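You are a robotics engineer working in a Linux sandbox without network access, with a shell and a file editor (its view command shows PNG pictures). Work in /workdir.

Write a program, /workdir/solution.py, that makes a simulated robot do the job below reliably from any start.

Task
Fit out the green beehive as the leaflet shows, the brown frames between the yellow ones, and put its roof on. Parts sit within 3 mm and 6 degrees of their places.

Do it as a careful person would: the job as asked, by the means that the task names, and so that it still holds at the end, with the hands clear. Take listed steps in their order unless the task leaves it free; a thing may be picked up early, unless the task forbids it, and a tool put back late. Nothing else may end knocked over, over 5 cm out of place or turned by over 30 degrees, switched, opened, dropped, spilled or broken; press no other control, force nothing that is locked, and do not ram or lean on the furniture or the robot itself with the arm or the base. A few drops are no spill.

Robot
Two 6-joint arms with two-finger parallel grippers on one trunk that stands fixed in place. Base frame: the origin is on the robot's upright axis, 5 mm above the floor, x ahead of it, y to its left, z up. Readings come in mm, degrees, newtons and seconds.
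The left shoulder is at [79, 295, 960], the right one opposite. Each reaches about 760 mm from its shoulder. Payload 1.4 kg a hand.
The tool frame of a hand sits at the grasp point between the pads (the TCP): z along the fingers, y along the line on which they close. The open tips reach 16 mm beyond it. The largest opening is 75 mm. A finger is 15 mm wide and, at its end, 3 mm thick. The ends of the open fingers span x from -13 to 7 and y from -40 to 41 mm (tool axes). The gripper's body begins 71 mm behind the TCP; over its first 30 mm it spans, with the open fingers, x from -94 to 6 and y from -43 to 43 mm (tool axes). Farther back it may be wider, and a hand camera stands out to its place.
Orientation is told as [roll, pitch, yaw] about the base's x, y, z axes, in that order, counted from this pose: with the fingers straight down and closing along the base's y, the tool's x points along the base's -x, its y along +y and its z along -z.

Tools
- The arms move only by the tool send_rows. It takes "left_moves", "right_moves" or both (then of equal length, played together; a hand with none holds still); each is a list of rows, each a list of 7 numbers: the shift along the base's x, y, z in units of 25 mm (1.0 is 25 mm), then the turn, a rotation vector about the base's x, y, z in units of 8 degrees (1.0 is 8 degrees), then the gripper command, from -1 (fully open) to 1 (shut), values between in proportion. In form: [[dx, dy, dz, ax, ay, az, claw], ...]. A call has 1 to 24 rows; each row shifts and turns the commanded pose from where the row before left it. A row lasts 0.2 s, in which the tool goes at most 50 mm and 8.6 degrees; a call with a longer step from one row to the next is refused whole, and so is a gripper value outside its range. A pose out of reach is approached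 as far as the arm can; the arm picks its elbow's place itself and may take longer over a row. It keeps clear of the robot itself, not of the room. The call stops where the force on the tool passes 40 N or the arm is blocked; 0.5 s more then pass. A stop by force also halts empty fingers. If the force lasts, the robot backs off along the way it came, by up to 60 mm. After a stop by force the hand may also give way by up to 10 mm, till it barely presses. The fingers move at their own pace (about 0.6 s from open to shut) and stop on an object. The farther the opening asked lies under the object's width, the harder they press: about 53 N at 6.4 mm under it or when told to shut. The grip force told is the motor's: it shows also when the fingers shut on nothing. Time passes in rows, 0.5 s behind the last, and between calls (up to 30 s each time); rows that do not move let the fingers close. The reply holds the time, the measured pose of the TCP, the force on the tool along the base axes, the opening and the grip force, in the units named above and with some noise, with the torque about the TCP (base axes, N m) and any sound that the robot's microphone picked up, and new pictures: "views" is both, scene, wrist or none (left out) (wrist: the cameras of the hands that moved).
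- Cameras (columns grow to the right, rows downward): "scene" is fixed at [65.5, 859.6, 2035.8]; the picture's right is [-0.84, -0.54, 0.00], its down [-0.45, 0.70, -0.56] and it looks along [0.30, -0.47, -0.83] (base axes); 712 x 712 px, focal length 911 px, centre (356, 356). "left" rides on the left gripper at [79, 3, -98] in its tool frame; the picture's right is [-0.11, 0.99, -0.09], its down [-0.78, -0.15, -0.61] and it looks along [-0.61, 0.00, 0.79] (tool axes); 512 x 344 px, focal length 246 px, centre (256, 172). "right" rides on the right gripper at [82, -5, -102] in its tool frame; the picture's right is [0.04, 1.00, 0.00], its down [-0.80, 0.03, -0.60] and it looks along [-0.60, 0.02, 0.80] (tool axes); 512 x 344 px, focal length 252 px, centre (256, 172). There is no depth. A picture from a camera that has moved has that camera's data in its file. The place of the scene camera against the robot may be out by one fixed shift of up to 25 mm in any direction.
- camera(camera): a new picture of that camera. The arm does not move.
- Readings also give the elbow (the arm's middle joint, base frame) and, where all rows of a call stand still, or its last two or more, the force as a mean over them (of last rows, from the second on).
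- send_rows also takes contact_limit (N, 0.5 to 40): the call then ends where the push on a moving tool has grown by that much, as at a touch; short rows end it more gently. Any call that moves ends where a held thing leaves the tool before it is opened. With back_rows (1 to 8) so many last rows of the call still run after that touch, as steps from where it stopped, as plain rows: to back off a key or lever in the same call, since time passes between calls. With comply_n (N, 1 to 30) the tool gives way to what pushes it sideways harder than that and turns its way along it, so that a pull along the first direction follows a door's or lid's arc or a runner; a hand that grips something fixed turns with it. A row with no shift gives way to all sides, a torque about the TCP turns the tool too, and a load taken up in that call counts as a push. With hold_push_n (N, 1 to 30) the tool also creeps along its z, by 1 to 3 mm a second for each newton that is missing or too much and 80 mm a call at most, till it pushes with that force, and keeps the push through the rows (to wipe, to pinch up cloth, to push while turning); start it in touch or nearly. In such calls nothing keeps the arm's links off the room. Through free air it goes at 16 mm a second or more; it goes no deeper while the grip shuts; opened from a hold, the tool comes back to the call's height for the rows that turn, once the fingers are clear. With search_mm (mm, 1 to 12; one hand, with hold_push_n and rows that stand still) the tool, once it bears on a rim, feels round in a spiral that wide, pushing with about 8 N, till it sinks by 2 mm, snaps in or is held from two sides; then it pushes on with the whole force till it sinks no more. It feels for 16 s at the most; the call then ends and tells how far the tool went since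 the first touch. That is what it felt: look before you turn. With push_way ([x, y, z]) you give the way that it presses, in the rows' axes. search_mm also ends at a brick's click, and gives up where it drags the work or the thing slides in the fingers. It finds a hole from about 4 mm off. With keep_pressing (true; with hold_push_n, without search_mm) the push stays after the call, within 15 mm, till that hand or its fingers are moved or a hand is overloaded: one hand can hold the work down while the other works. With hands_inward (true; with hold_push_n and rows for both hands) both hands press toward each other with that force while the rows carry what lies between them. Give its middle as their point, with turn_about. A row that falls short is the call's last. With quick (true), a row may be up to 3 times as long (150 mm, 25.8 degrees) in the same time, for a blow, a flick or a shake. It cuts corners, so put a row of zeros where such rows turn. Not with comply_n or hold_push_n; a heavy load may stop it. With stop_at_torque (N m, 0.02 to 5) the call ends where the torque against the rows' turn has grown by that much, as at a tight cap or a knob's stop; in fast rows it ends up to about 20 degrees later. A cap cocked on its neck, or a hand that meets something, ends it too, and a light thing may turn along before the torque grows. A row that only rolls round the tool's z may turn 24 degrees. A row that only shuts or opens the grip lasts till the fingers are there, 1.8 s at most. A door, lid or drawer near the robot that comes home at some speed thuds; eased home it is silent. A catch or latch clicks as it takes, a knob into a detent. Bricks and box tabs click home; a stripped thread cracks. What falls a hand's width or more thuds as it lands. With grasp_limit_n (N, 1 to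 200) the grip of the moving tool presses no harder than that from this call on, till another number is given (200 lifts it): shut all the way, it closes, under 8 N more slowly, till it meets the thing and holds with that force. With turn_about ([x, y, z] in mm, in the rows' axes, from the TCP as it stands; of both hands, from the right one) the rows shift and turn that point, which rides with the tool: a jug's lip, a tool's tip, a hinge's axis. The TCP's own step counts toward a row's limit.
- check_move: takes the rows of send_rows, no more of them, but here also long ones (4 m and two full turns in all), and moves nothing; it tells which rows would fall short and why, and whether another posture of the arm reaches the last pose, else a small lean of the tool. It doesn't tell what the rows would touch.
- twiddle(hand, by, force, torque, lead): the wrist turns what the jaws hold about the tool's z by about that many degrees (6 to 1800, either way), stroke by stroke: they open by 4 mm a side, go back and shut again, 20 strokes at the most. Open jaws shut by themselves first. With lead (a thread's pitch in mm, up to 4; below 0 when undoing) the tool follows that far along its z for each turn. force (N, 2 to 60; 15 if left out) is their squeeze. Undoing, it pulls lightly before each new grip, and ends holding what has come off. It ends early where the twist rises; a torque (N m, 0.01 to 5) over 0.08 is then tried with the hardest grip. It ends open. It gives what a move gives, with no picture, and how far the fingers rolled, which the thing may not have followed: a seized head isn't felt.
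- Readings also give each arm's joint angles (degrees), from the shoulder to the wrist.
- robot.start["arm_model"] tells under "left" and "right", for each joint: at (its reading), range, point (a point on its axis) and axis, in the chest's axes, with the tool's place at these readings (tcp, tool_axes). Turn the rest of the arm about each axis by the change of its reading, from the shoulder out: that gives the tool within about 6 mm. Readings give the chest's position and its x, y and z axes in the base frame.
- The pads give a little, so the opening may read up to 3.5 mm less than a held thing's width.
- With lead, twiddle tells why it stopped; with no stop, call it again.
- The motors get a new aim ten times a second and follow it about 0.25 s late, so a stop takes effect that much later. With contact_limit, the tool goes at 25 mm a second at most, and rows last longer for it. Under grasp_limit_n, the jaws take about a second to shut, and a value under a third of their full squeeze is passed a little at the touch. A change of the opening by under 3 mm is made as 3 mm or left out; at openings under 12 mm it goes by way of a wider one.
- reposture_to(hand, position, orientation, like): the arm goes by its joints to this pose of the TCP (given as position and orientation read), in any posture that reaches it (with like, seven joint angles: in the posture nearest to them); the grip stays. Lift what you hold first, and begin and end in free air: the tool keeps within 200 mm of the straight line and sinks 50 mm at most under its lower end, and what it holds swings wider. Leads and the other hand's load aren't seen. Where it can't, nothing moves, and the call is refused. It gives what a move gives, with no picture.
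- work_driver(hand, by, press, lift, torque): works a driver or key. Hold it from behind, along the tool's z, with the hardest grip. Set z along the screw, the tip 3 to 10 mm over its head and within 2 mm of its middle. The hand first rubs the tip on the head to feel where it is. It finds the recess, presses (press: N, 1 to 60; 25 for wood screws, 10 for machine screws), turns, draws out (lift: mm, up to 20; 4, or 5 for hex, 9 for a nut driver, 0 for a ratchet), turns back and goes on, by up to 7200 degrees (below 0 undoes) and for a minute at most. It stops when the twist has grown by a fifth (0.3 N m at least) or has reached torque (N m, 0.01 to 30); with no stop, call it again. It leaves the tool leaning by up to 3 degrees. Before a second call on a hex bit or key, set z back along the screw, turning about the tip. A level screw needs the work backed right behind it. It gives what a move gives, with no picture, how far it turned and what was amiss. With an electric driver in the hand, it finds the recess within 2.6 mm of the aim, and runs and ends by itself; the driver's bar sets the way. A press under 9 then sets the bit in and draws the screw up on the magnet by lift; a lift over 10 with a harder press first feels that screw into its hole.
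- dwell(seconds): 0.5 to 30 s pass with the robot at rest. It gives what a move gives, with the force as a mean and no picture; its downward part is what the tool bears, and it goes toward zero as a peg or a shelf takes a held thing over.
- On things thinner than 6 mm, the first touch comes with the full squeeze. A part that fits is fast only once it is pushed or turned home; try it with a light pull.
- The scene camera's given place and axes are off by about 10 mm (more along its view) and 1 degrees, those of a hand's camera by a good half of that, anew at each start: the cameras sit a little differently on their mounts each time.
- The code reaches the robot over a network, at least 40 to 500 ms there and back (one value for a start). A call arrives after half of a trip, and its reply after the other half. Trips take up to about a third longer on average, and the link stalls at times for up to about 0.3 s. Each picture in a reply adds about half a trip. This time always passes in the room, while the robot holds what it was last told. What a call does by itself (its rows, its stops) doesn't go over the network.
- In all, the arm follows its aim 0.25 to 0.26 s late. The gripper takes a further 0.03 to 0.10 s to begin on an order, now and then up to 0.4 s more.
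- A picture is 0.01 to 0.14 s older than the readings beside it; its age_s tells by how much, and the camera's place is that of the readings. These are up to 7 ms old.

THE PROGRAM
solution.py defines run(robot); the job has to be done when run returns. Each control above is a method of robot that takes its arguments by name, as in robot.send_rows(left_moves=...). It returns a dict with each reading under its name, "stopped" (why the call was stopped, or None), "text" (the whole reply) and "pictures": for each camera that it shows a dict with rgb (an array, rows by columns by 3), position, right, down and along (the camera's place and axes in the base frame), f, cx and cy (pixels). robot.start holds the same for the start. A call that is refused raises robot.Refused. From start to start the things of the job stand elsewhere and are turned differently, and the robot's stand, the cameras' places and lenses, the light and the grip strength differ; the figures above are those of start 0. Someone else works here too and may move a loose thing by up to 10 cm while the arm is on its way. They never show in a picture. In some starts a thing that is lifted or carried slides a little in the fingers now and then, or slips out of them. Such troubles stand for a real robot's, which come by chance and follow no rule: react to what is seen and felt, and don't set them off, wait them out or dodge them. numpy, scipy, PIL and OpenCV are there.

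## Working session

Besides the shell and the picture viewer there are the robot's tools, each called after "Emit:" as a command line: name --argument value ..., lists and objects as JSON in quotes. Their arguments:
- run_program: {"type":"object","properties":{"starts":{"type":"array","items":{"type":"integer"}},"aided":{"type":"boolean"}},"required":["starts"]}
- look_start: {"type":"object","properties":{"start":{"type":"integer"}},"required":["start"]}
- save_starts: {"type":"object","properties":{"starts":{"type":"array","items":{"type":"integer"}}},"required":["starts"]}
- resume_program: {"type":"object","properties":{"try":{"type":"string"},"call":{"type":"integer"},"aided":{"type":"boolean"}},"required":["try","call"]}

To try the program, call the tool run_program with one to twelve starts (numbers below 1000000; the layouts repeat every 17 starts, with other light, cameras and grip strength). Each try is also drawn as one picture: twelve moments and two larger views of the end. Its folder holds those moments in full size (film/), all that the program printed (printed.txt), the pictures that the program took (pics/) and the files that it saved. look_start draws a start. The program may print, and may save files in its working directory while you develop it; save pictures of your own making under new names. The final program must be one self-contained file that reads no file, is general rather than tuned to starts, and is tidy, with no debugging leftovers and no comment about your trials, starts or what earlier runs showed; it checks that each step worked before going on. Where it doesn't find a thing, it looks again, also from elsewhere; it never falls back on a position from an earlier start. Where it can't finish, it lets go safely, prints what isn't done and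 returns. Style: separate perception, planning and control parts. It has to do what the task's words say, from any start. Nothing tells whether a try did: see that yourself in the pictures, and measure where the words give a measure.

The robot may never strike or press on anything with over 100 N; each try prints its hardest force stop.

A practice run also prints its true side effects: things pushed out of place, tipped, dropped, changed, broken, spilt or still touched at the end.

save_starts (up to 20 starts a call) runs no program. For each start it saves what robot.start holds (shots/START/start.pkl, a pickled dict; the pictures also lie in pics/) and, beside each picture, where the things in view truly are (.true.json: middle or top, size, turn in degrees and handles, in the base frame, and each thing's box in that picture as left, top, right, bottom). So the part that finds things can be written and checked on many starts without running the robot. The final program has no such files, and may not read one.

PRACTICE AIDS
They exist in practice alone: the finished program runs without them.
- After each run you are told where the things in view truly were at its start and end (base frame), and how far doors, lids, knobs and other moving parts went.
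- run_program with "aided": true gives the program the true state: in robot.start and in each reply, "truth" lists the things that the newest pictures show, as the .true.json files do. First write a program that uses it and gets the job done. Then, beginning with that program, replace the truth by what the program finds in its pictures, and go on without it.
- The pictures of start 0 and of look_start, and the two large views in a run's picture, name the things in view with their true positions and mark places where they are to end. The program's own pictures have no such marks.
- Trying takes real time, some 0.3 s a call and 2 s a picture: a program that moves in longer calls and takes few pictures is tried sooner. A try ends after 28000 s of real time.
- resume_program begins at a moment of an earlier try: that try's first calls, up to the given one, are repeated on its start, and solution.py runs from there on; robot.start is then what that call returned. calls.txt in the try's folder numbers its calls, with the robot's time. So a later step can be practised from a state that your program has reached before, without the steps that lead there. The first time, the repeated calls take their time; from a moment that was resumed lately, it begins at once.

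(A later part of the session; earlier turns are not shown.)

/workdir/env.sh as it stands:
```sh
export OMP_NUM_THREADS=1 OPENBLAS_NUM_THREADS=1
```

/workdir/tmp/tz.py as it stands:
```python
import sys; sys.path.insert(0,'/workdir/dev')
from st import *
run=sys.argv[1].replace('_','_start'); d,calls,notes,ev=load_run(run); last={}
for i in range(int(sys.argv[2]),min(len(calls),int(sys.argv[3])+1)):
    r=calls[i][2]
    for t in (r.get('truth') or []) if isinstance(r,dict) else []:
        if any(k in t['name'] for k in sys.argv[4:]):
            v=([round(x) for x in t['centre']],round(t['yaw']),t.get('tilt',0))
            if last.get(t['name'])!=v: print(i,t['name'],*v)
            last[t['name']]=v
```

```bash
cd /workdir; sed -n 1,330p src/e_planning.py
```

```text
# ======================================================================================================
# Planning: room to move
# ======================================================================================================

LINK_BALL_COUNT = sum(len(balls) for balls in LINK_BALLS.values())
UPPER_ARM_COUNT = len(LINK_BALLS[1])
OUTWARD = np.array([[np.cos(angle), np.sin(angle), -0.45] for angle in np.arange(-40, 61, 20) * DEG])


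class Room:
    """Tells how near an arm, with what it holds, comes to anything else.

    `poses` overrides where things are (None: nowhere). `load` is the held thing and its pose in the tool.
    In transit the other arm counts too, and the height over the table counts only in part, which keeps
    the way above things that somebody may have moved.
    """

    FAR = 40.0

    def __init__(self, world, arm, gap, load=None, poses=None, in_transit=False):
        self.arm, self.gap = arm, gap
        poses = {**{thing: thing.pose for thing in world.known()}, **(poses or {})}
        self.things = [(thing, inverse(pose)) for thing, pose in poses.items()
                       if pose is not None and not (load and thing is load[0])]
        self.load = carry(load[1], load[0].skin) if load else None
        self.trunk = carry(world.base.pose, TRUNK)
        self.shoulder = carry(arm.foot.pose, np.outer((-60, -25, 5), Z))
        other = world.other(arm)
        self.other = other.balls(other.posture.joints, other.posture.gap) if in_transit else None
        self.height_share = 0.25 if in_transit else 1
        self.near_edge = world.table[:, 0].min() - 10
        # What stands behind the kit is unknown, so a leaning fence keeps the arm over the kit.
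        self.fence = (np.vstack([world.table, (450, 600), (450, -600)]) @ OUTWARD[:, :2].T).max(0) + 70

    def _from_surroundings(self, points, radii):
        gaps = np.full(points.shape[:-1], self.FAR) + radii
        for thing, back in self.things:
            shape, local = thing.shape, carry(back, points) / thing.scale
            near = (np.abs(local - shape.middle) - (shape.bounds[1] - shape.middle)).max(-1) * thing.scale < gaps
            gaps[near] = np.minimum(gaps[near], shape.distance(local[near]) * thing.scale)
        trunk = outside(np.abs(points - self.trunk.mean(0)) - np.ptp(self.trunk, axis=0) / 2 - 18 * np.any(radii))
        fence = (self.fence - points @ OUTWARD.T).min(-1)
        return [(each - radii).min(1) for each in (gaps, trunk, fence, points[..., 2] * self.height_share)]

    def clearance(self, joints):
        return self.clearances(joints).min(1)

    def clearances(self, joints):
        """For each row of joint angles, the distance from each kind of obstacle. Bulky parts count as bigger."""
        middles, radii = self.arm.balls(joints, self.gap)
        bulky = radii > 13
        gaps = self._from_surroundings(middles[:, UPPER_ARM_COUNT:], (radii + 4 * bulky)[UPPER_ARM_COUNT:])
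        hand = bulky & (np.arange(len(radii)) >= LINK_BALL_COUNT) | (np.arange(len(radii)) == LINK_BALL_COUNT)
        spots, sizes = middles[:, hand], radii[hand]
        if self.load is not None:
            load = carry(self.arm.frames(joints)[:, 6], self.load)
            gaps += self._from_surroundings(load, 0) + [load[..., 0].mean(1) - self.near_edge]
            spots, sizes = np.concatenate([spots, load[:, ::4]], 1), np.r_[sizes, np.zeros(len(self.load[::4]))]
        own = np.concatenate([middles[:, :UPPER_ARM_COUNT], np.tile(self.shoulder, (len(joints), 1, 1))], 1)
        gaps.append(ball_gaps(spots, sizes, own, np.full(own.shape[1], 50)))
        if self.other is not None:
            spots = np.concatenate([spots, middles[:, :LINK_BALL_COUNT]], 1)
            gaps.append(ball_gaps(spots, np.r_[sizes, radii[:LINK_BALL_COUNT]], *self.other))
        return np.transpose(gaps)


def ball_gaps(middles, radii, other_middles, other_radii):
    squares = (middles ** 2).sum(-1)[..., None] + (other_middles ** 2).sum(-1)[..., None, :] \
        - 2 * middles @ other_middles.swapaxes(-1, -2)
    return (np.sqrt(np.abs(squares)) - radii[:, None] - other_radii).min((-1, -2))


class PathFinder:
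    """Finds a way through joint space that keeps a margin, except close to its ends."""

    LEVERS = np.array([550, 550, 400, 260, 200, 140])

    def __init__(self, room, start, goal, random, margin):
        self.room, self.ends, self.random, self.margin = room, np.array([start, goal]), random, margin
        gaps = room.clearances(self.ends)
        self.at_ends = np.minimum(gaps, gaps.min(1, keepdims=True).clip(margin / 2, margin)) - 2

    def find(self):
        """The corners of the way, or None."""
        corners = list(self.ends) if self._joins(*self.ends) else self._grow_trees()
        return self._tightened(corners) if corners and self.room.load is not None else corners

    def _is_free(self, steps):
        growth = self.margin ** 2 / 5000 * length((steps[:, None] - self.ends) * self.LEVERS)
        needed = np.minimum((self.at_ends + growth[..., None]).min(1), self.margin)
        return (self.room.clearances(steps) >= needed).all(1)

    def _free_part(self, first, last):
        steps = np.linspace(first, last, int(length((last - first) * self.LEVERS) / 20) + 2)
        return steps[np.logical_and.accumulate(self._is_free(steps))]

    def _joins(self, first, last):
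        steps = self._free_part(first, last)
        return len(steps) > 0 and np.allclose(steps[-1], last)

    def _nearest(self, tree, joints):
        return min(tree, key=lambda branch: length((branch[-1] - joints) * self.LEVERS))

    def _round(self, joints, spread, count):
        return np.clip(joints + spread * self.random.normal(size=(count, 6)), JOINT_LOW + 4 * DEG, JOINT_HIGH - 4 * DEG)

    def _raised(self, joints):
        """A posture that has the tool somewhat higher and aside, but not turned."""
        raised = solve_joints(placed(30 * self.random.normal(size=(8, 3)) + 45 * Z) @ link_frames(joints)[6])
        return next(iter(raised[joint_room(raised) > 3 * DEG]), joints)

    def _grow_trees(self):
        start, goal = self.ends
        trees, upward = ([[start]], [[goal]]), np.array([0, -0.7, -0.7, 0, 0, 0])
        for attempt in range(450):
            side, spread = attempt % 2, min(0.06 + 0.005 * attempt, 0.6)
            target = self._round(start + (goal - start) * self.random.random() + spread * upward, spread, 1)[0]
            branch = self._nearest(trees[side], target)
            if attempt % 4 < 2:
                target = self._raised(branch[-1])
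            steps = self._free_part(branch[-1], target)
            if len(steps) > 1:
                trees[side].append(branch + [steps[-1]])
                halves = [trees[side][-1], self._nearest(trees[1 - side], steps[-1])]
                if self._joins(steps[-1], halves[1][-1]):
                    return self._shortened(halves[side] + halves[1 - side][::-1])
        return None

    def _shortened(self, corners):
        last = next((i for i in range(len(corners) - 1, 1, -1) if self._joins(corners[0], corners[i])), 1)
        return corners if len(corners) == 1 else [corners[0]] + self._shortened(corners[last:])

    def _tightened(self, corners):
        """Shifts the corners so that the load goes a short way, low and level."""
        for spread, index in itertools.product(np.geomspace(0.4, 0.04, 14), range(1, len(corners) - 1)):
            trials = np.vstack([corners[index], self._round(corners[index], spread, 300)])
            steps = np.concatenate([np.linspace(corners[index - 1], trials, 5, axis=1)[:, :-1],
                                    np.linspace(trials, corners[index + 1], 5, axis=1)], 1)
            tools = self.room.arm.foot.pose @ link_frames(steps)[:, :, 6]
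            tilts = length(tools[..., 2, :3] - link_frames(self.ends[1])[6, 2, :3])
            costs = (length(np.diff(tools[..., :3, 3], axis=1)) + 40 * length(np.diff(steps, axis=1))).sum(1) \
                * (1 + tools[..., 2, 3] / 100 + 3 * tilts).mean(1)
            better = np.argsort(costs)[:min(30, (costs < costs[0]).sum())]
            for step in (4, 2, 6, 1, 7):
                better = better[self._is_free(steps[better, step])] if len(better) else better
            corners[index] = next((trial for trial in trials[better[:3]] if self._joins(corners[index - 1], trial)
                                   and self._joins(trial, corners[index + 1])), corners[index])
        return corners


def short_of_end(corners, distance):
    """The way as far as where the tool comes within `distance` of its end; only its start if that is near."""
    end = link_frames(corners[-1])[6, :3, 3]
    for index in reversed(range(len(corners) - 1)):
        steps = np.linspace(corners[index], corners[index + 1], 40)
        far = steps[length(link_frames(steps)[:, 6, :3, 3] - end) > distance]
        if len(far):
            return corners[:index + 1] + [far[-1]] * bool(length(far[-1] - far[0]) > 8 * DEG)
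    return corners[:1]


# ======================================================================================================
# Planning: the leaflet's steps
# ======================================================================================================

@dataclass
class Gate:
    """A narrow opening that a part enters at `distance` before its place.

    The section that enters lies `depth` behind the part's leading face. It has `play` to either side
    along the two axes across the way. Over an open `porch` it enters higher by so much, and is then lowered.
    """
    distance: float
    play: tuple
    depth: float = 0.0
    porch: float = 0.0


def ear_gates(depth):
    """A part that hangs by two ears passes the rim of the box, and then two pairs of spacers."""
    return Gate(23.5, (4, 1.3), depth), Gate(6.7, (1.1, 4), depth)


@dataclass(eq=False)
class Seat:
    """Where a part belongs on its host, and the straight way in, which is `depth` long.

    A part that runs in guides may wedge there. It leans from the wall within its play, to give the hand room.
    A part that stops short is pushed down with each of `pushes` newtons in turn. One that `covers`
    hides the parts before it.
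    """
    part: str
    host: str
    place: tuple
    depth: float
    gates: tuple
    way_out: tuple = (0, 0, 1)
    guided: bool = False
    pushes: tuple = (0, 2, 5)
    covers: bool = False
    allowance: float = 2.5

    @property
    def tight(self):
        return max(self.pushes) > 10

    @property
    def roomy(self):
        return min(self.gates[-1].play) > 2

    def pose(self, world):
        """A part with much play makes up for most of what its host is out of place."""
        host = world[self.host]
        amends = sum((seat.pose(world) - host.pose)[:3, 3] for seat in SEATS if self.roomy and seat.part == self.host)
        return placed(amends * np.array([0.7, 0.7, 0])) @ host.pose @ placed(np.multiply(self.place, host.scale)) \
            @ turned(0, 2 * DEG * self.guided)

    def pose_for(self, part, world):
        """The seat's pose at the heading that is nearest to the part's."""
        return max(self.pose(world) @ HANDLING[self.part].turns, key=lambda pose: pose[:3, 0] @ part.pose[:3, 0])

    def holds(self, part, world):
        """Whether the part sits in this seat."""
        miss = inverse(self.pose_for(part, world)) @ part.pose
        middle = part.shape.middle * part.scale
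        turn = twist_of(miss)[3:] * (1, 1, HANDLING[self.part].headings < 3)
        return length(carry(miss, middle[None])[0] - middle) < self.allowance and length(turn) < 5 * DEG

    def has_taken(self, part, world):
        """Whether the part has passed the last gate."""
        misses = carry(part.pose, part.corners) - carry(self.pose_for(part, world), part.corners)
        way_out = unit(self.exit(world))
        return (misses @ way_out).max() < self.gates[-1].distance * part.scale - 2 * (1 + self.gates[-1].porch) \
            and length(np.cross(misses.mean(0), way_out)) < 4.5

    def exit(self, world):
        """From its place to where the part is clear of its host."""
        host = world[self.host]
        return host.pose[:3, :3] @ self.way_out * (self.depth * host.scale + 18)


SLIDE_WAY = dict(depth=38, gates=(Gate(37.4, (0.9, 1.1)),), guided=True, pushes=(0, 0.5, 2, 5))
PLUG_WAY = dict(depth=8.4, gates=(Gate(8.4, (0.85, 0.85)),), pushes=(2.5, 6, 11, 18, 27))
FRAME_GATES = (Gate(91.9, (6, 5)), *ear_gates(91.9))
SEATS = [
    Seat('landing board', 'hive', (ENTRANCE_X, FRONT - 26, 7.8), 32.3, (Gate(32.3, (0.8, 3), porch=2.4),), (0, -1, 0),
         guided=True, pushes=(0, 0, 0)),
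    Seat('entrance slide', 'hive', (ENTRANCE_X, FRONT - 2.4, 21.8), **SLIDE_WAY),
    Seat('vent slide', 'hive', (VENT_X, FRONT - 2.4, 21.8), **SLIDE_WAY),
    Seat('feeder', 'hive', (79.3, 0, 49), 93.5, (Gate(86, (4, 6)), Gate(70, (4, 3.8)), *ear_gates(70))),
    Seat('float', 'feeder', (0, 0, 4.3), 89, (Gate(79.4, (2.1, 2.2)),), allowance=2.2),
    Seat('excluder', 'hive', (40.3, 0, 15.7), 127, (Gate(103.3, (5, 1.5)), *ear_gates(103.3))),
    Seat('brood frame', 'hive', (-21.9, 0, 27.1), 115.4, FRAME_GATES),
    Seat('brood frame', 'hive', (-56, 0, 27.1), 115.4, FRAME_GATES),
    Seat('honey frame', 'hive', (12.2, 0, 27.1), 115.4, FRAME_GATES),
    Seat('honey frame', 'hive', (-90, 0, 27.1), 115.4, FRAME_GATES),
    Seat('crown board', 'hive', (0, 0, 134.9), 7.6, (Gate(7.6, (1.3, 1.1)),), covers=True),
    Seat('feed bung', 'crown board', FEED_HOLE + (-0.9,), **PLUG_WAY),
    Seat('cell plug', 'crown board', CELL_HOLE + (-0.9,), **PLUG_WAY),
    Seat('roof', 'hive', (0, 0, 131.8), 29.2, (Gate(10.7, (2.4, 2.4)),), covers=True),
]


# ======================================================================================================
# Planning: grasps and regrasps
# ======================================================================================================

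@dataclass
class Pinch:
    """A place at which the pads can hold a part, the line on which they close, and the width there."""
    point: tuple
    across: np.ndarray
    width: float
    cost: float = 0.0


@dataclass
class Handling:
    """How a part can be held, at how many headings it is alike, its newtons, and whether it stands safely."""
    pinches: list
    headings: int
    weight: float
    stands: bool = True

    @property
    def turns(self):
        return turned(2, np.arange(self.headings) * 2 * np.pi / self.headings)


def frame_pinches(top, width, sheet):
    """On the top bar, by an ear, and by the sheet."""
    return [Pinch((0, y, top - 4.5), X, width, abs(y) / 25) for y in (0, -18, 18, -33, 33, -41, 41)] \
        + [Pinch((side * (11 - width / 2), y, top - 6.8), Z, 13.6, 6) for side in BOTH_WAYS for y in (-62, 62)] \
        + [Pinch((0, y, z), X, sheet, 4) for y, z in ((-42, 60), (42, 60), (0, 8))]


def post_pinches(height, step, cost):
    return [Pinch((0, 0, height), turned(2, angle * DEG)[:3, 0], 11.8, cost) for angle in range(0, 180, step)]


# The costly pinches are for parts that have fallen over.
SLIDE_PINCHES = [Pinch((0, -14, 52), X, 13.4), Pinch((0, 0, 51), X, 40, 1.5), Pinch((0, 0, 12), X, 40, 1.5),
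                 Pinch((0, 0, 9), Y, 4.1, 0.5), Pinch((0, -10, 53), Y, 23.9, 0.5),
                 Pinch((-12, 0, 30), Z, 59.9, 6), Pinch((12, 0, 30), Z, 59.9, 6)]
HANDLING = {
    'hive': Handling([Pinch((x, FRONT + 8, 122), Y, 15.9, abs(x) / 20) for x in (-73, -39, -5, 28, 58)]
                     + [Pinch((x, FRONT + 3.3, 141), Y, 6.7, 3) for x in (-39, -5, 28)], 1, 0),
    'rack': Handling([Pinch((x, 59.7, 106), Y, 8.6, abs(x) / 20) for x in (-76, -38, 0, 38, 76)]
                     + [Pinch((x, 59.7, 70), X, 9, 4) for x in (-92.5, 92.5)], 2, 0),
    'holder': Handling([Pinch((x, 4.9, 20), Y, 17.4, abs(x) / 20) for x in (-45, 0, 45)], 1, 0),
    'landing board': Handling([Pinch((0, -21, 17.5), X, 29.2), Pinch((0, -21.2, 16), Y, 9.6)]
                              + [Pinch((x, 0, 5), Y, 52, 6) for x in (-26, 26)]
                              + [Pinch((x, 0, 3.5), turned(0, -20 * DEG)[:3, 1], 50.6, 6) for x in (-26, 26)]
                              + [Pinch((0, 19, 2.6), Z, 5.2, 6)], 1, 0.2),
    'entrance slide': Handling(SLIDE_PINCHES, 1, 0.15, stands=False),
    'vent slide': Handling(SLIDE_PINCHES, 1, 0.15, stands=False),
    'feeder': Handling([Pinch((22.2, y, 72), X, 2, abs(y) / 30) for y in (-15, 0, 15)]
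                       + [Pinch((0, y, z), X, 46.4, 4) for y, z in ((42, 30), (0, 8))]
                       + [Pinch((0, 61, 76.8), Z, 13.7, 6)], 2, 0.75),
    'float': Handling(post_pinches(67, 15, 0) + post_pinches(36, 30, 4) + [Pinch((0, 38, 3.3), X, 38.3, 6)], 2, 0.15),
    'excluder': Handling(frame_pinches(116.8, 12, 3.4), 2, 0.35, stands=False),
    'brood frame': Handling(frame_pinches(105.7, 17.8, 17.7), 2, 0.7, stands=False),
    'honey frame': Handling(frame_pinches(105.7, 17.8, 17.7), 2, 0.85, stands=False),
    'crown board': Handling([Pinch((0, 0, 19.5), X, 43.5), Pinch((0, 0, 19.5), Y, 15.3)], 1, 1.4),
    'feed bung': Handling([Pinch((0, 0, 21), X, 39.3), Pinch((0, 0, 12), X, 39.3, 3)], 24, 0.15),
    'cell plug': Handling([Pinch((0, 0, 21), X, 30.5), Pinch((0, 0, 12), X, 30.5, 3)], 24, 0.1),
    'roof': Handling([Pinch((x, 0, 52.5), Y, 16, x ** 2 / 100) for x in (0, 15, 30)], 2, 3.6),
}
```

```bash
cd /workdir; . ./env.sh; tmp/ev 023_102 | tail -50; tmp/ev 023_112 | tail -60
```

```text
963 shifted? crown board 2 False [0. 0. 0.]
963 SETBACK the crown board is not where it was
980 sought vent slide 0.72/88 True [460. 67. 53.]
980 SEATED vent slide [0.3 -0.4 0.0 0.4 0.1 0.4]
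988 sought brood frame 0.66/236 True [529. 194. 83.]
988 SEATED brood frame [-0.6 0.8 0.5 0.1 0.2 0.1]
998 sought crown board 0.75/359 True [ 504. -202. 16.]
998 MOVE ('crown board', 'l52 w16 [0.0 0.0 20.1]', 11.9, 'seat')
1008 shifted? crown board 2 True [-1. 2. -0.]
1011 shifted? crown board 2 True [-2. 3. -0.]
1014 shifted? crown board 2 False [0. 0. 0.]
1014 SETBACK the crown board is not where it was
1030 sought crown board 0.73/440 True [ 504. -202. 16.]
1030 MOVE ('crown board', 'l52 w16 [0.0 0.0 20.1]', 18.9, 'seat')
1040 shifted? crown board 2 True [-2. 3. -0.]
1043 shifted? crown board 2 True [-1. 3. -0.]
1049 shifted? crown board 2 False [0. 0. 0.]
1049 SETBACK the crown board is not where it was
1064 sought brood frame 0.70/214 True [529. 194. 83.]
1064 SEATED brood frame [-0.3 0.6 0.3 -0.0 0.2 0.1]
1075 sought crown board 0.68/412 True [ 502. -198. 16.]
1075 MOVE ('crown board', 'l52 w16 [0.0 0.0 20.1]', 27.8, 'seat')
1088 shifted? crown board 2 False [0. 0. 0.]
1088 SETBACK the crown board is not where it was
1106 sought vent slide 0.76/81 True [460. 67. 53.]
1106 SEATED vent slide [0.4 -0.1 0.0 0.4 0.1 -0.3]
1114 sought brood frame 0.78/215 True [529. 194. 83.]
1114 SEATED brood frame [-0.4 0.4 0.2 -0.1 0.2 0.0]
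1124 sought crown board 0.73/356 True [ 504. -202. 16.]
1124 MOVE ('crown board', 'l52 w16 [0.0 0.0 20.1]', 38.9, 'seat')
1135 shifted? crown board 2 True [-1. 2. -0.]
1138 shifted? crown board 2 True [-2. 3. -0.]
1141 shifted? crown board 2 False [0. 0. 0.]
1141 SETBACK the crown board is not where it was
1159 sought vent slide 0.71/86 True [460. 67. 53.]
1159 SEATED vent slide [0.3 -0.3 0.1 0.3 -0.1 -0.1]
1166 sought excluder 0.74/199 True [543. 96. 76.]
1166 SEATED excluder [1.1 -0.5 0.1 -0.1 -0.2 0.1]
1175 sought brood frame 0.67/267 True [529. 194. 83.]
1175 SEATED brood frame [-0.6 0.4 0.3 0.2 0.3 0.3]
1184 sought crown board 0.73/380 True [ 499. -205. 16.]
1184 MOVE ('crown board', 'l52 w16 [0.0 0.0 20.1]', 51.8, 'seat')
1194 shifted? crown board 2 True [-1. 2. -0.]
1197 shifted? crown board 2 True [-2. 4. -0.]
1200 shifted? crown board 2 False [0. 0. 0.]
1200 SETBACK the crown board is not where it was
1214 sought entrance slide 0.73/93 True [444. 175. 53.]
1214 SEATED entrance slide [-0.0 -0.0 -0.0 -0.1 0.1 -0.3]
1221 sought brood frame 0.66/218 True [529. 194. 83.]
1221 SEATED brood frame [-0.4 0.8 0.5 0.0 0.1 0.0]
45 MOVE ('landing board', 'l-0 w10 [0.0 -21.6 16.3]', 0.2, 'seat')
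87 SEATED landing board [-0.1 -0.1 0.1 -0.6 0.1 0.2]
87 MOVE ('entrance slide', 'r12 w24 [0.0 -10.2 53.9]', 13.5, 'l-88 w4 [0.0 0.0 9.2]')
122 MOVE ('entrance slide', 'l-88 w4 [0.2 -0.3 9.7]', 7.0, 'r44 w14 [0.0 -14.2 52.9]')
147 MOVE ('entrance slide', 'r45 w14 [0.1 -14.3 52.8]', 1.6, 'seat')
174 SEATED entrance slide [-0.2 -0.3 -0.0 0.3 0.2 0.1]
174 MOVE ('vent slide', 'r44 w14 [0.0 -14.2 52.9]', 3.5, 'seat')
215 SEATED vent slide [0.3 -0.0 -0.0 0.2 0.1 -0.1]
215 MOVE ('feeder', 'l56 w2 [22.6 0.0 73.2]', 3.5, 'seat')
315 SEATED feeder [0.2 0.1 0.1 -0.1 0.0 0.1]
315 MOVE ('float', 'r40 w12 [0.0 0.0 68.1]', 1.8, 'seat')
366 SEATED float [0.7 0.2 0.0 -0.0 -0.0 -0.0]
378 sought float 0.57/44 False [ 521. -171. 92.]
389 sought float 0.63/83 True [ 521. -171. 92.]
389 SEATED float [0.5 0.8 -0.1 0.0 0.0 -0.0]
399 sought excluder 0.84/275 True [ 517. -421. 68.]
399 MOVE ('excluder', 'r36 w12 [0.0 0.0 114.0]', 1.9, 'seat')
454 SEATED excluder [0.3 0.4 0.1 -0.0 -0.0 0.1]
454 MOVE ('brood frame', 'r44 w18 [0.0 0.0 102.7]', 1.7, 'seat')
509 SEATED brood frame [-0.4 0.1 -0.0 -0.0 -0.1 -0.1]
509 MOVE ('brood frame', 'r48 w18 [0.0 0.0 102.7]', 2.4, 'seat')
572 SEATED brood frame [0.1 -0.5 0.0 0.0 -0.0 0.1]
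572 MOVE ('honey frame', 'r36 w18 [0.0 0.0 102.7]', 1.2, 'seat')
633 SEATED honey frame [-0.3 -0.6 -0.0 -0.0 -0.1 -0.1]
633 MOVE ('honey frame', 'r52 w18 [0.0 18.3 102.7]', 8.3, 'seat')
691 SEATED honey frame [-0.2 0.1 0.0 0.0 -0.0 -0.1]
710 sought feeder 0.73/87 True [ 521. -171. 92.]
710 SEATED feeder [-0.8 0.1 0.0 0.0 -0.3 -0.1]
716 sought float 0.62/41 True [ 521. -170. 92.]
716 SEATED float [0.1 0.8 -0.1 0.0 -0.3 -0.0]
716 MOVE ('crown board', 'r-4 w16 [0.0 0.0 19.8]', 8.0, 'table')
725 shifted? crown board 2 True [-77. -11. 0.]
725 SETBACK the crown board is not where it was
744 sought float 0.54/36 False [ 521. -171. 92.]
764 sought float peered 3 [358. 112. 39.] [ 0.1 -0. 1. ]
764 sought float 0.60/70 True [358. 112. 39.]
764 SEATED float [-229.3 -233.1 -54.2 -3.1 -3.2 -87.7]
764 SETBACK the float does not sit right
772 sought brood frame 0.69/221 True [559. -38. 81.]
772 SEATED brood frame [1.6 -0.5 0.2 -0.0 -0.2 -0.1]
772 MOVE ('float', 'r24 w12 [0.0 0.0 67.9]', 0.4, 'seat')
787 SETBACK the float is not between the fingers
787 MOVE ('float', 'r20 w12 [0.0 0.0 67.9]', 0.4, 'seat')
793 SETBACK the float is not where it was
804 sought float 0.63/76 False [356. 108. 35.]
815 sought float 0.69/118 False [356. 109. 35.]
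815 SETBACK the float is lost
826 sought float 0.57/74 False [356. 109. 35.]
836 sought float 0.60/123 False [356. 109. 35.]
836 SETBACK the float is lost
846 sought float 0.52/73 False [356. 109. 35.]
856 sought float 0.54/152 False [356. 109. 35.]
856 SETBACK the float is lost
865 sought float 0.53/117 False [356. 109. 35.]
876 sought float 0.55/206 False [356. 109. 35.]
876 SETBACK the float is lost
886 sought float 0.49/83 False [356. 109. 35.]
897 sought float 0.56/132 False [356. 109. 35.]
897 SETBACK the float is lost
```

```bash
cd /workdir; . ./env.sh; python dev/st.py 1.0 023_102:1008 023_102:1011 023_102:1013 023_102:1014 023_102:1010 023_102:1007; python tmp/tz.py 023_102 998 1016 'crown board' | tail -8; tmp/ev 023_102 | head -60 | tail -35
```

```text
998 crown board [499, -204, 748] -60 0
735 SEATED honey frame [0.4 -0.1 0.1 0.0 0.1 -0.0]
752 sought float 0.68/102 True [545. 56. 94.]
752 SEATED float [0.6 1.7 -0.1 -0.0 -0.3 -0.2]
763 sought excluder 0.69/209 True [542. 97. 76.]
763 SEATED excluder [0.8 -0.7 0.0 -0.0 -0.1 -0.0]
763 MOVE ('crown board', 'r-8 w16 [0.0 0.0 20.1]', 8.1, 'table')
786 MOVE ('crown board', 'l52 w16 [0.0 0.0 20.1]', 2.9, 'seat')
796 shifted? crown board 2 True [-1. -0. -0.]
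799 shifted? crown board 2 True [-2. 4. -0.]
805 shifted? crown board 2 False [0. 0. 0.]
805 SETBACK the crown board is not where it was
822 sought excluder 0.72/213 True [544. 96. 76.]
822 SEATED excluder [0.8 -0.5 -0.0 -0.0 -0.1 -0.1]
830 sought brood frame 0.55/266 False [534. 158. 82.]
840 sought brood frame 0.59/517 False [534. 159. 82.]
840 SEATED brood frame [0.3 0.1 -0.0 0.1 -0.4 0.1]
850 sought honey frame 0.77/326 True [524. 229. 83.]
850 SEATED honey frame [-1.1 0.7 0.2 0.0 0.6 -0.0]
859 sought crown board 0.68/391 True [ 503. -197. 16.]
859 MOVE ('crown board', 'l52 w16 [0.0 0.0 20.1]', 3.8, 'seat')
869 shifted? crown board 2 True [-1. 1. -0.]
872 shifted? crown board 2 True [-1. 1. -0.]
876 shifted? crown board 2 False [0. 0. 0.]
876 SETBACK the crown board is not where it was
893 sought vent slide 0.71/70 True [460. 67. 53.]
893 SEATED vent slide [0.4 -0.3 -0.0 0.3 0.0 -0.1]
901 sought float 0.56/53 False [547. 55. 94.]
911 sought float 0.61/94 False [547. 56. 94.]
911 SEATED float [0.5 1.9 -0.1 0.2 -0.3 -0.1]
920 sought excluder 0.69/199 True [543. 96. 76.]
920 SEATED excluder [0.7 -0.5 -0.0 0.0 -0.1 -0.0]
929 sought honey frame 0.53/363 False [538. 124. 83.]
939 sought honey frame 0.55/569 False [538. 124. 83.]
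939 SEATED honey frame [-0.2 -0.8 0.5 0.0 0.0 -0.0]
947 sought crown board 0.74/381 True [ 504. -202. 16.]
```

View /workdir/tmp/a.png

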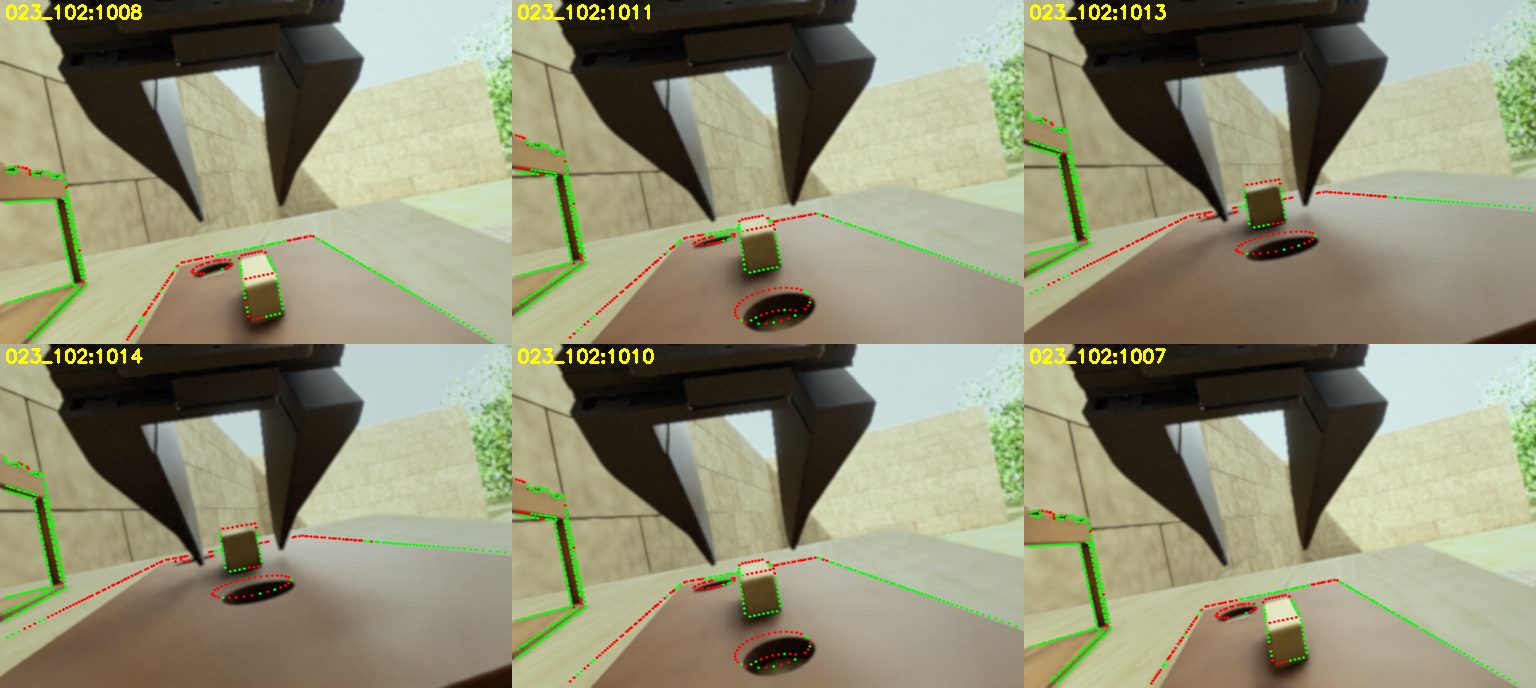

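```bash
cd /workdir; sed -n 1,420p src/d_vision.py
```

```text
# ======================================================================================================
# Perception: pictures and the edges in them
# ======================================================================================================

# A surface is a material on a face that is turned up (even index) or is not (odd index).
SURFACE_MEAN = np.array([look[side] for look in MATERIALS.values() for side in (0, 1)], np.float32)
SURFACE_SPREAD = np.repeat(np.array([look[2] for look in MATERIALS.values()], np.float32), 2, 0)
TABLE_SURFACE, ROBOT_SURFACE = 0, 2 * MATERIAL_INDEX['robot']
DEEP_SHADE = -1.7
LOOK_AXES = np.array([[1 / 3, 1, 0], [1 / 3, -1, 1], [1 / 3, 0, -1]], np.float32)


def look_of(colours):
    return np.log(np.clip(colours, 0, 1) + np.float32(0.08)) @ LOOK_AXES


class Picture:
    """A picture from a camera that sits at `mount` on `carrier`, an arm or a fixed frame."""

    def __init__(self, shot, carrier, mount, postures=None, palette=SURFACE_MEAN):
        self.colours = np.sqrt(cv2.GaussianBlur(np.asarray(shot['rgb'], np.float32) ** 2, (0, 0), 0.6)) / 255
        self.focal, self.centre = shot['f'], np.array([shot['cx'], shot['cy']]) - 0.5
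        self.size = np.array(self.colours.shape[1::-1])
        self.carrier, self.mount, self.postures = carrier, mount, postures
        self.robot_depths = np.full(self.colours.shape[:2], 1e7, np.float32)
        self.surface_mean = palette.copy()

    @property
    def pose(self):
        return self.carrier.pose @ self.mount

    def pixels(self, points):
        """Where points that are given in the camera's frame show."""
        return points[..., :2] / np.maximum(points[..., 2:], 1) * self.focal + self.centre

    def rays(self, pixels):
        return unit(np.c_[(pixels - self.centre) / self.focal, np.ones(len(pixels))])

    def shows(self, points):
        pixels = self.pixels(points)
        return (points[:, 2] > 30) & (pixels > 4).all(1) & (pixels < self.size - 5).all(1) \
            & (length(points) < self.depth_of_robot(pixels))

    def depth_of_robot(self, pixels):
        columns, rows = np.clip(pixels, 0, self.size - 1).astype(int).T
        return self.robot_depths[rows, columns]

    def sees(self, points, camera, scene):
        """Which points of the world nothing hides from the camera."""
        visible = self.shows(carry(inverse(camera), points))
        ways = points[visible] - camera[:3, 3]
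        visible[visible] = cast_rays(camera[:3, 3], unit(ways), scene)[0] > length(ways) - 3
        return visible

    def looks_at(self, points, camera):
        columns, rows = np.round(self.pixels(carry(inverse(camera), points))).astype(int).T
        return look_of(self.colours[rows, columns])

    def sample(self, pixels, manner=cv2.INTER_LINEAR):
        return cv2.remap(self.colours, pixels.astype(np.float32), None, manner, borderMode=cv2.BORDER_REPLICATE)

    def likeness(self, looks, surface):
        apart = (((looks - self.surface_mean[surface]) / SURFACE_SPREAD[surface]) ** 2).sum(-1)
        # The room and the robot count as table, so any colour is a little like it. Anything may lie in deep shade.
        anything = (surface == TABLE_SURFACE) | (looks[..., 0] < DEEP_SHADE)
        return 1 / np.square(np.square(1 + apart / 8)) + np.float32(0.06) * anything

    def rather(self, looks, surface, rival):
        """From 0 to 1: how much the looks are those of `surface` and not of `rival`."""
        own = self.likeness(looks, surface)
        return own / (own + 0.3 * self.likeness(looks, rival) + 0.04)

    def mark_robot(self, world):
        """Notes where the robot's own parts may show, and how near."""
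        view, blocks = inverse(self.pose), [carry(world.base.pose, grid(*np.linspace(*TRUNK, 9).T))]
        for arm in world.arms.values():
            blocks += [carry(arm.pose, block) for block in gripper_blocks(arm.posture.gap)]
            middles, radii = arm.balls(arm.posture.joints, arm.posture.gap)
            ahead = (carry(view, middles)[:, 2] > 1.2 * radii) & (radii > (35 if arm is self.carrier else 11.5))
            blocks += list(middles[ahead, None] + 1.05 * radii[ahead, None, None] * unit(grid(*[(-1, 0, 1)] * 3)))
        blocks = [corners[corners[:, 2] > 10] for corners in (carry(view, block) for block in blocks)]
        for corners in sorted(filter(len, blocks), key=lambda corners: -length(corners).min()):
            hull = cv2.convexHull(np.round(self.pixels(corners)).astype(np.int32))
            cv2.fillConvexPoly(self.robot_depths, hull, length(corners).min())
            cv2.polylines(self.robot_depths, [hull], True, length(corners).min(), 6)

    def learn_table_colour(self, world):
        """Takes the commonest colour that shows between the things."""
        points, camera = grid(range(280, 760, 14), range(-450, 500, 14), [0]), self.pose
        points = points[self.sees(points, camera, [(thing, thing.pose) for thing in world.known()])]
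        if len(points) > 60:
            looks = self.looks_at(points, camera)
            votes = (self.likeness(looks, TABLE_SURFACE) - 0.059) ** 0.2 * np.exp(looks[:, 0]) \
                * np.interp(world.overhang(points), (0, 100), (1, 0.2))
            apart = length((looks[::5, None] - looks)[..., 1:] / SURFACE_SPREAD[TABLE_SURFACE, 1:])
            weights = max(np.exp(-apart ** 2) * votes, key=np.sum)
            self.surface_mean[TABLE_SURFACE, 1:] = weights @ looks[:, 1:] / weights.sum()


def find_palette(world, pictures):
    """The looks of the surfaces to the camera that took the pictures. Those not seen get its colour cast."""
    scene, materials, shifts = [(thing, thing.pose) for thing in world.known()], [], []
    for picture in pictures:
        with world.at(picture.postures):
            camera = picture.pose
            picture.learn_table_colour(world)
        rays = picture.rays(grid(*(range(0, size, 4) for size in picture.size)))
        depths, surfaces, _ = cast_rays(camera[:3, 3], rays @ camera[:3, :3].T, scene)
        points = rays * depths[:, None]
        seen = picture.shows(points)
        materials.append(surfaces[seen] // 2)
        shifts.append(picture.looks_at(points[seen], np.eye(4))[:, 1:] - SURFACE_MEAN[surfaces[seen], 1:])
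    materials, shifts = np.concatenate(materials), np.vstack(shifts)
    own = {material: np.median(shifts[materials == material], 0).clip(-0.25, 0.25)
           for material in range(1, len(MATERIALS)) if (materials == material).sum() > 60}
    cast, palette = np.median([(0, 0), *own.values()], 0), SURFACE_MEAN.copy()
    palette[:, 1:] += np.repeat([0.3 * cast + 0.7 * own.get(index, cast) for index in range(len(MATERIALS))], 2, 0)
    palette[TABLE_SURFACE] = np.median([picture.surface_mean[TABLE_SURFACE] for picture in pictures], 0)
    return palette


def cast_rays(eye, rays, scene):
    """How far each ray goes among the (thing, pose) pairs of `scene`, and the surface that it meets."""
    depths = np.where(rays[:, 2] < 0, (eye[2] + 2) / np.maximum(-rays[:, 2], 1e-3), 1e6)
    normals, materials = np.tile(Z, (len(rays), 1)), np.zeros(len(rays), int)
    for thing, pose in scene:
        rotation, scale = pose[:3, :3], thing.scale
        to_middle, radius = pose[:3, 3] + rotation @ thing.shape.middle * scale - eye, thing.shape.radius * scale
        along = rays @ to_middle
        near = np.flatnonzero((to_middle @ to_middle - along ** 2 < radius ** 2)
                              & (along > -radius) & (along - radius < depths))
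        if len(near):
            depth, material, normal = thing.shape.cast((eye - pose[:3, 3]) @ rotation / scale,
                                                       rays[near] @ rotation)
            first = depth * scale < depths[near]
            near = near[first]
            depths[near], materials[near], normals[near] = depth[first] * scale, material[first], \
                normal[first] @ rotation.T
    return depths, 2 * materials + (normals[:, 2] < 0.6), normals


class Outline:
    """The edge points that a thing at `pose` would show, about `spacing` pixels apart.

    Each has its place on the thing, its pixel, a step across the edge (a pixel, or half a mm if that is
    more), the surfaces `width` steps to either side, and a weight that is small where another edge runs close by.
    """

    def __init__(self, picture, camera, thing, pose, scene, width=2.2, spacing=4.0):
        self.picture, self.thing = picture, thing
        view, eye = inverse(camera) @ pose, camera[:3, 3]
        points, ways = thing.shape.edges(inverse(view)[:3, 3] / thing.scale)
        seen = carry(view, points * thing.scale)
        pixels = picture.pixels(seen)
        along = picture.pixels(seen + ways @ view[:3, :3].T) - pixels
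        thinned = (np.arange(len(points)) * 0.618) % 1 < length(along) * Shape.SPACING / spacing
        keep = np.flatnonzero(thinned & picture.shows(seen))
        keep = keep[cast_rays(eye, unit(seen[keep]) @ camera[:3, :3].T, scene)[0] > length(seen[keep]) - 0.6]
        across = unit(along[keep]) @ [[0, 1], [-1, 0]] * np.maximum(0.5 * picture.focal / seen[keep, 2:], 1)
        probes = np.vstack([pixels[keep] + across * step for step in (-width, -0.4, 0.4, width)])
        depths, surfaces, normals = cast_rays(eye, picture.rays(probes) @ camera[:3, :3].T, scene)
        surfaces[picture.depth_of_robot(probes) < depths] = TABLE_SURFACE
        depths, surfaces, normals = depths.reshape(4, -1), surfaces.reshape(4, -1), normals.reshape(4, -1, 3)
        new_material = np.diff(surfaces // 2, axis=0) != 0
        new_face = new_material | (length(np.diff(normals, axis=0)) > 0.5)
        weights = np.where(~new_face[0] & ~new_face[2], 1, 0.25 * (new_material[1] & (new_material.sum(0) == 1)))
        real = (new_face[1] | (np.abs(depths[1] - depths[2]) > 25)) & (weights > 0)
        self.points, self.pixels, self.across = points[keep][real], pixels[keep][real], across[real]
        self.sides, self.weights = surfaces[[0, 3]][:, real], weights[real] * np.where(new_material[1], 1, 0.5)[real]


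def side_evidence(picture, sides, before, after):
    """From 0 to 1: whether these colours are those expected before and after an edge."""
    return (picture.rather(look_of(before), sides[0], sides[1]) + 0.04) \
        * (picture.rather(look_of(after), sides[1], sides[0]) + 0.04)


def rough_scores(outline, pixels, width):
    """For many placings (rows of `pixels`) of an outline: the summed evidence of edges within `width`."""
    before, after = (outline.picture.sample(pixels + side * width * outline.across) for side in BOTH_WAYS)
    contrast = (length(before - after) / (0.25 + np.maximum(before, after).max(-1))) ** 2
    return (side_evidence(outline.picture, outline.sides, before, after) * contrast / (contrast + 0.01)) \
        @ outline.weights


class Matches:
    """The few best edges that the picture has across each point of an outline, up to `reach` pixels off."""

    def __init__(self, outline, reach):
        self.outline, self.gauge = outline, outline.across / length(outline.across)[:, None] ** 2
        step = 0.5 if reach < 8 else 1.0
        rim = round(2.5 / step)
        offsets = np.arange(-int(reach / step) - rim, int(reach / step) + rim + 1) * step
        line = outline.pixels[:, None] + outline.across[:, None] * offsets[:, None]
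        along = outline.across[:, None, ::-1] * (1, -1)
        colours = sum(outline.picture.sample(line + along * aside, cv2.INTER_CUBIC) for aside in (-1.2, 0, 1.2)) / 3
        # A lens blurs the light, which is about the square of the colour, so an edge lies where that is steepest.
        slope, light_slope = (length(np.gradient(values, step, axis=1)) for values in (colours, colours ** 2))
        before, here, after = (light_slope[:, rim + i:len(offsets) - rim + i] for i in (-1, 0, 1))
        contrast = (slope / (0.25 + colours.max(2)))[:, rim:-rim] ** 2
        evidence = side_evidence(outline.picture, outline.sides[..., None], colours[:, :-2 * rim],
                                 colours[:, 2 * rim:])
        evidence *= contrast / (contrast + 0.002) * (here >= before) * (here > after)
        peaks = offsets[rim:-rim] + step * np.clip((before - after) / np.minimum(before + after - 2 * here, -1e-9),
                                                   -1, 1) / 2
        self.lit = np.interp(colours.mean(2).max(1), (0.08, 0.2), (0, 1))
        best = np.argsort(-evidence, 1)[:, :4]
        self.offsets, self.evidence = np.take_along_axis(peaks, best, 1), np.take_along_axis(evidence, best, 1)

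    def pull(self, pixels, blur):
        """For the points now at `pixels`: how far off the edges lie, and how much each counts."""
        misses = self.offsets - ((pixels - self.outline.pixels) * self.gauge).sum(1)[:, None]
        odds = self.evidence * np.exp(-0.5 * (misses / blur) ** 2)
        total = odds.sum(1)
        return (odds * misses).sum(1) / (total + 1e-12), total / (total + 0.1) * self.outline.weights

    def slopes(self, seen):
        """How far across its edge each point moves in the picture for a mm in the camera's frame."""
        gauge = self.gauge
        return np.c_[gauge, -(gauge * seen[:, :2]).sum(1) / seen[:, 2]] * self.outline.picture.focal / seen[:, 2:]


def find_camera_mount(shots, told):
    """Where a hand's camera sits in the tool frame, from pictures of its open fingers."""
    picture = Picture({**shots[0], 'rgb': np.mean([shot['rgb'] for shot in shots], 0)}, None, told)
    z, back, front, thickness = FINGER[:-1].T
    rim = np.vstack([np.c_[front, FULL_GAP / 2 + thickness, z][::-1], np.c_[back, 0 * z + FULL_GAP / 2, z][:5]])
    half = np.vstack([np.linspace(a, b, 9)[1:-1] for a, b in zip(rim, rim[1:])])
    ways = np.repeat(unit(np.diff(rim, axis=0)), 7, 0)
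    points, ways = np.vstack([half, half * (1, -1, 1)]), np.vstack([ways, ways * (-1, 1, -1)])

    def outline_from(mount):
        pixels, ahead = (picture.pixels(carry(inverse(mount), spots)) for spots in (points, points + ways))
        return SimpleNamespace(picture=picture, pixels=pixels, across=unit(ahead - pixels) @ [[0, 1], [-1, 0]],
                               sides=np.tile([[ROBOT_SURFACE], [TABLE_SURFACE]], len(points)),
                               weights=np.ones(len(points)))

    mounts = placed(grid(np.arange(-22, 23, 2), np.arange(-14, 15, 2), np.arange(-22, 23, 2))) @ told
    mount = mounts[rough_scores(outline_from(told), picture.pixels(carry(inverse(mounts), points)), 4).argmax()]
    stiffness = np.diag([6.0 ** -2] * 3 + [(0.3 * DEG) ** -2] * 3)
    for reach in (7, 3):
        matches = Matches(outline_from(mount), reach)
        for blur in np.geomspace(0.5 * reach, 0.8, 6):
            seen = carry(inverse(mount), points)
            misses, weights = matches.pull(picture.pixels(seen), blur)
            slopes = -np.c_[matches.slopes(seen), np.cross(seen, matches.slopes(seen))]
            weighted = slopes.T * weights * 0.3 / blur ** 2
            mount = mount @ moved(np.linalg.solve(weighted @ slopes + stiffness,
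                                                  weighted @ misses - stiffness @ twist_of(inverse(told) @ mount)))
    return mount


# ======================================================================================================
# Perception: following the things, and finding them
# ======================================================================================================

# The share of a thing's edge points that is found: it is fair if the thing is where it is thought to be.
POOR, FAIR, GOOD, FINE = 0.45, 0.62, 0.69, 0.76


@dataclass
class Support:
    """How many edge points of a thing were expected in the lit parts of a picture, and how many were found."""
    expected: float = 0.0
    found: float = 0.0

    def __add__(self, other):
        return Support(self.expected + other.expected, self.found + other.found)

    @property
    def share(self):
        return self.found / (self.expected + 2)

    @property
    def merit(self):
        return self.found - 0.6 * self.expected

    def under(self, share):
        return self.expected > 20 and self.share < share

    def beats(self, other, margin=0.08):
        return self.share > max(other.share + margin, 0.55) and self.found > other.found + 40 * margin


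def total(supports):
    return sum(supports, Support())


def support_for(things, findings):
    """The things' summed Support in the findings of several pictures."""
    return total(finding.get(thing, Support()) for finding in findings for thing in things)


class Tracker:
    """Corrects the belief by the edges that a picture shows."""

    def __init__(self, world):
        self.world, self.belief = world, world.belief
        self.random = np.random.default_rng(0)

    def outlines(self, picture, things, **manner):
        camera, poses = picture.pose, {thing: thing.pose for thing in self.world.known()}
        outlines = [Outline(picture, camera, thing, poses[thing], poses.items(), **manner) for thing in things]
        return [outline for outline in outlines if outline.weights.sum() > 4]

    def absorb(self, picture, things=None, least_share=0.35):
        """Returns each thing's Support. A picture that fits badly as a whole leaves the belief as it was."""
        with self.world.at(picture.postures):
            outlines = self.outlines(picture, things or self.world.known())
            links = {outline.thing: self._link(picture, outline.thing) for outline in outlines}
            doubts = {outline.thing: self._doubt(outline, links[outline.thing]) for outline in outlines}
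            before, supports, things = self.belief.mean.copy(), {}, list(links)
            if not things:
                return supports
            if max(doubts.values()) > 4:
                self._align_roughly(picture, {thing: links[thing] for thing in things if doubts[thing] > 3},
                                    max(doubts.values()))
            for reach in (7, 3):
                matches = [Matches(outline, reach) for outline in self.outlines(picture, things)]
                for blur in np.geomspace(0.45 * reach, 0.8, 5):
                    gain = self._step(picture, matches, links, blur, before, supports)
                things = [thing for thing in things if supports.get(thing, Support()).share > 0.25]
            if total(supports.values()).share > least_share:
                self.belief.cov = (gain + gain.T) / 2
            else:
                self.belief.mean = before
            return supports

    def _link(self, picture, thing):
        """How the thing's pose against the camera, about its middle, and its size go with the unknowns."""
        motion = adjoint(inverse(thing.middle_pose)) @ (thing.jacobian() - picture.carrier.jacobian())
        return np.vstack([motion, self.belief.columns(thing.scale_slot, [[1]])])

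    def _doubt(self, outline, link):
        """By about how many pixels the outline may be off."""
        thing, picture = outline.thing, outline.picture
        variances = np.diag(link @ self.belief.cov @ link.T)
        spread = np.sqrt(variances[:3].sum() + variances[3:].sum() * thing.shape.radius ** 2 / 2)
        return spread * picture.focal / max(length(thing.middle - picture.pose[:3, 3]), thing.shape.radius)

    def _align_roughly(self, picture, links, doubt):
        """Moves the mean to the best of many draws from the belief, drawn ever closer round the best."""
        values, vectors = np.linalg.eigh(self.belief.cov)
        root, view = vectors * np.sqrt(np.maximum(values, 0)), inverse(picture.pose)
        spread, best = 1.2, np.zeros((1, len(root)))
        outlines = self.outlines(picture, list(links), width=4, spacing=9)
        while spread * doubt > 1.5:
            draws = np.vstack([best, np.resize(best, (400, len(root)))
                               + spread * self.random.normal(size=(400, len(root))) @ root.T])
            scores = np.zeros(len(draws))
            for outline in outlines:
                thing, changes = outline.thing, draws @ links[outline.thing].T
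                points = outline.points * (thing.scale + changes[:, 6:, None]) - thing.shape.middle * thing.scale
                pixels = picture.pixels(carry(view @ thing.middle_pose @ moved(changes[:, :6]), points))
                scores += rough_scores(outline, pixels, np.clip(0.4 * spread * doubt, 2.5, 8))
            spread, best = 0.6 * spread, draws[np.argsort(-scores)[:8]]
        self.belief.mean = self.belief.mean + best[0]

    def _step(self, picture, all_matches, links, blur, before, supports):
        """One Gauss-Newton step of the Kalman update; returns the covariance that would follow."""
        belief, view = self.belief, inverse(picture.pose)
        information, push = np.zeros_like(belief.cov), np.zeros_like(before)
        for matches in all_matches:
            outline, thing = matches.outline, matches.outline.thing
            to_camera, arms = view @ thing.middle_pose, (outline.points - thing.shape.middle) * thing.scale
            seen = carry(to_camera, arms)
            misses, weights = matches.pull(picture.pixels(seen), blur)
            supports[thing] = Support(outline.weights @ matches.lit, weights @ matches.lit)
            slopes = matches.slopes(seen) @ to_camera[:3, :3]
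            slopes = np.c_[slopes, np.cross(arms, slopes), (slopes * outline.points).sum(1)]
            weighted = slopes.T * weights / blur ** 2
            # The edge points of one thing err together by this much, however many they are.
            common = (0.15 + 0.2 * length(to_camera[:3, 3]) / picture.focal) \
                / np.r_[1, 1, 1, [thing.shape.radius] * 3, thing.shape.radius / 2]
            weighted = links[thing].T @ np.linalg.solve(np.eye(7) + weighted @ slopes * common ** 2, weighted)
            information += weighted @ slopes @ links[thing]
            push += weighted @ misses
        gain = np.linalg.solve(np.eye(len(before)) + belief.cov @ information, belief.cov)
        belief.mean = before + gain @ (push + information @ (belief.mean - before))
        return gain


WORK_AREA = np.array([[200.0, -620], [860, 680]])
UPRIGHT = np.eye(4)[None]


def around(point, reach):
    return point[:2] + np.array([[-reach], [reach]])


class Finder:
    """Looks in some pictures for a thing, with all that rests in it, where the belief does not have it."""

    CELL = 5.0
    FREEDOM = np.array([1, 1, 0, 0, 0, 1])

    def __init__(self, tracker, thing, pictures, least_share=0.6):
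        self.world, self.tracker, self.thing, self.least_share = tracker.world, tracker, thing, least_share
        self.step = 2 + thing.shape.radius / 18
        self.doubt = self.FREEDOM * np.repeat((self.step, 6), 3)
        start = self.world.save()
        thing.put(np.eye(4), np.zeros(6))
        self.group = {member: member.pose for member in self.world.family(thing)}
        self.world.restore(start)
        self.scene = [(other, other.pose) for other in self.world.known() if other not in self.group]
        self.cameras = {}
        for picture in pictures:
            with self.world.at(picture.postures):
                self.cameras[picture] = picture.pose
        self.world.restore(start)

    def find(self, area=WORK_AREA, rests=UPRIGHT, beacon=None):
        """Puts the thing where the pictures show it and returns True, or changes nothing.

        `rests` are the ways in which it may lie on the table. It is sought where the colour of `beacon`
        shows, which is the thing itself or the one in its middle.
        """
        fits = []
```

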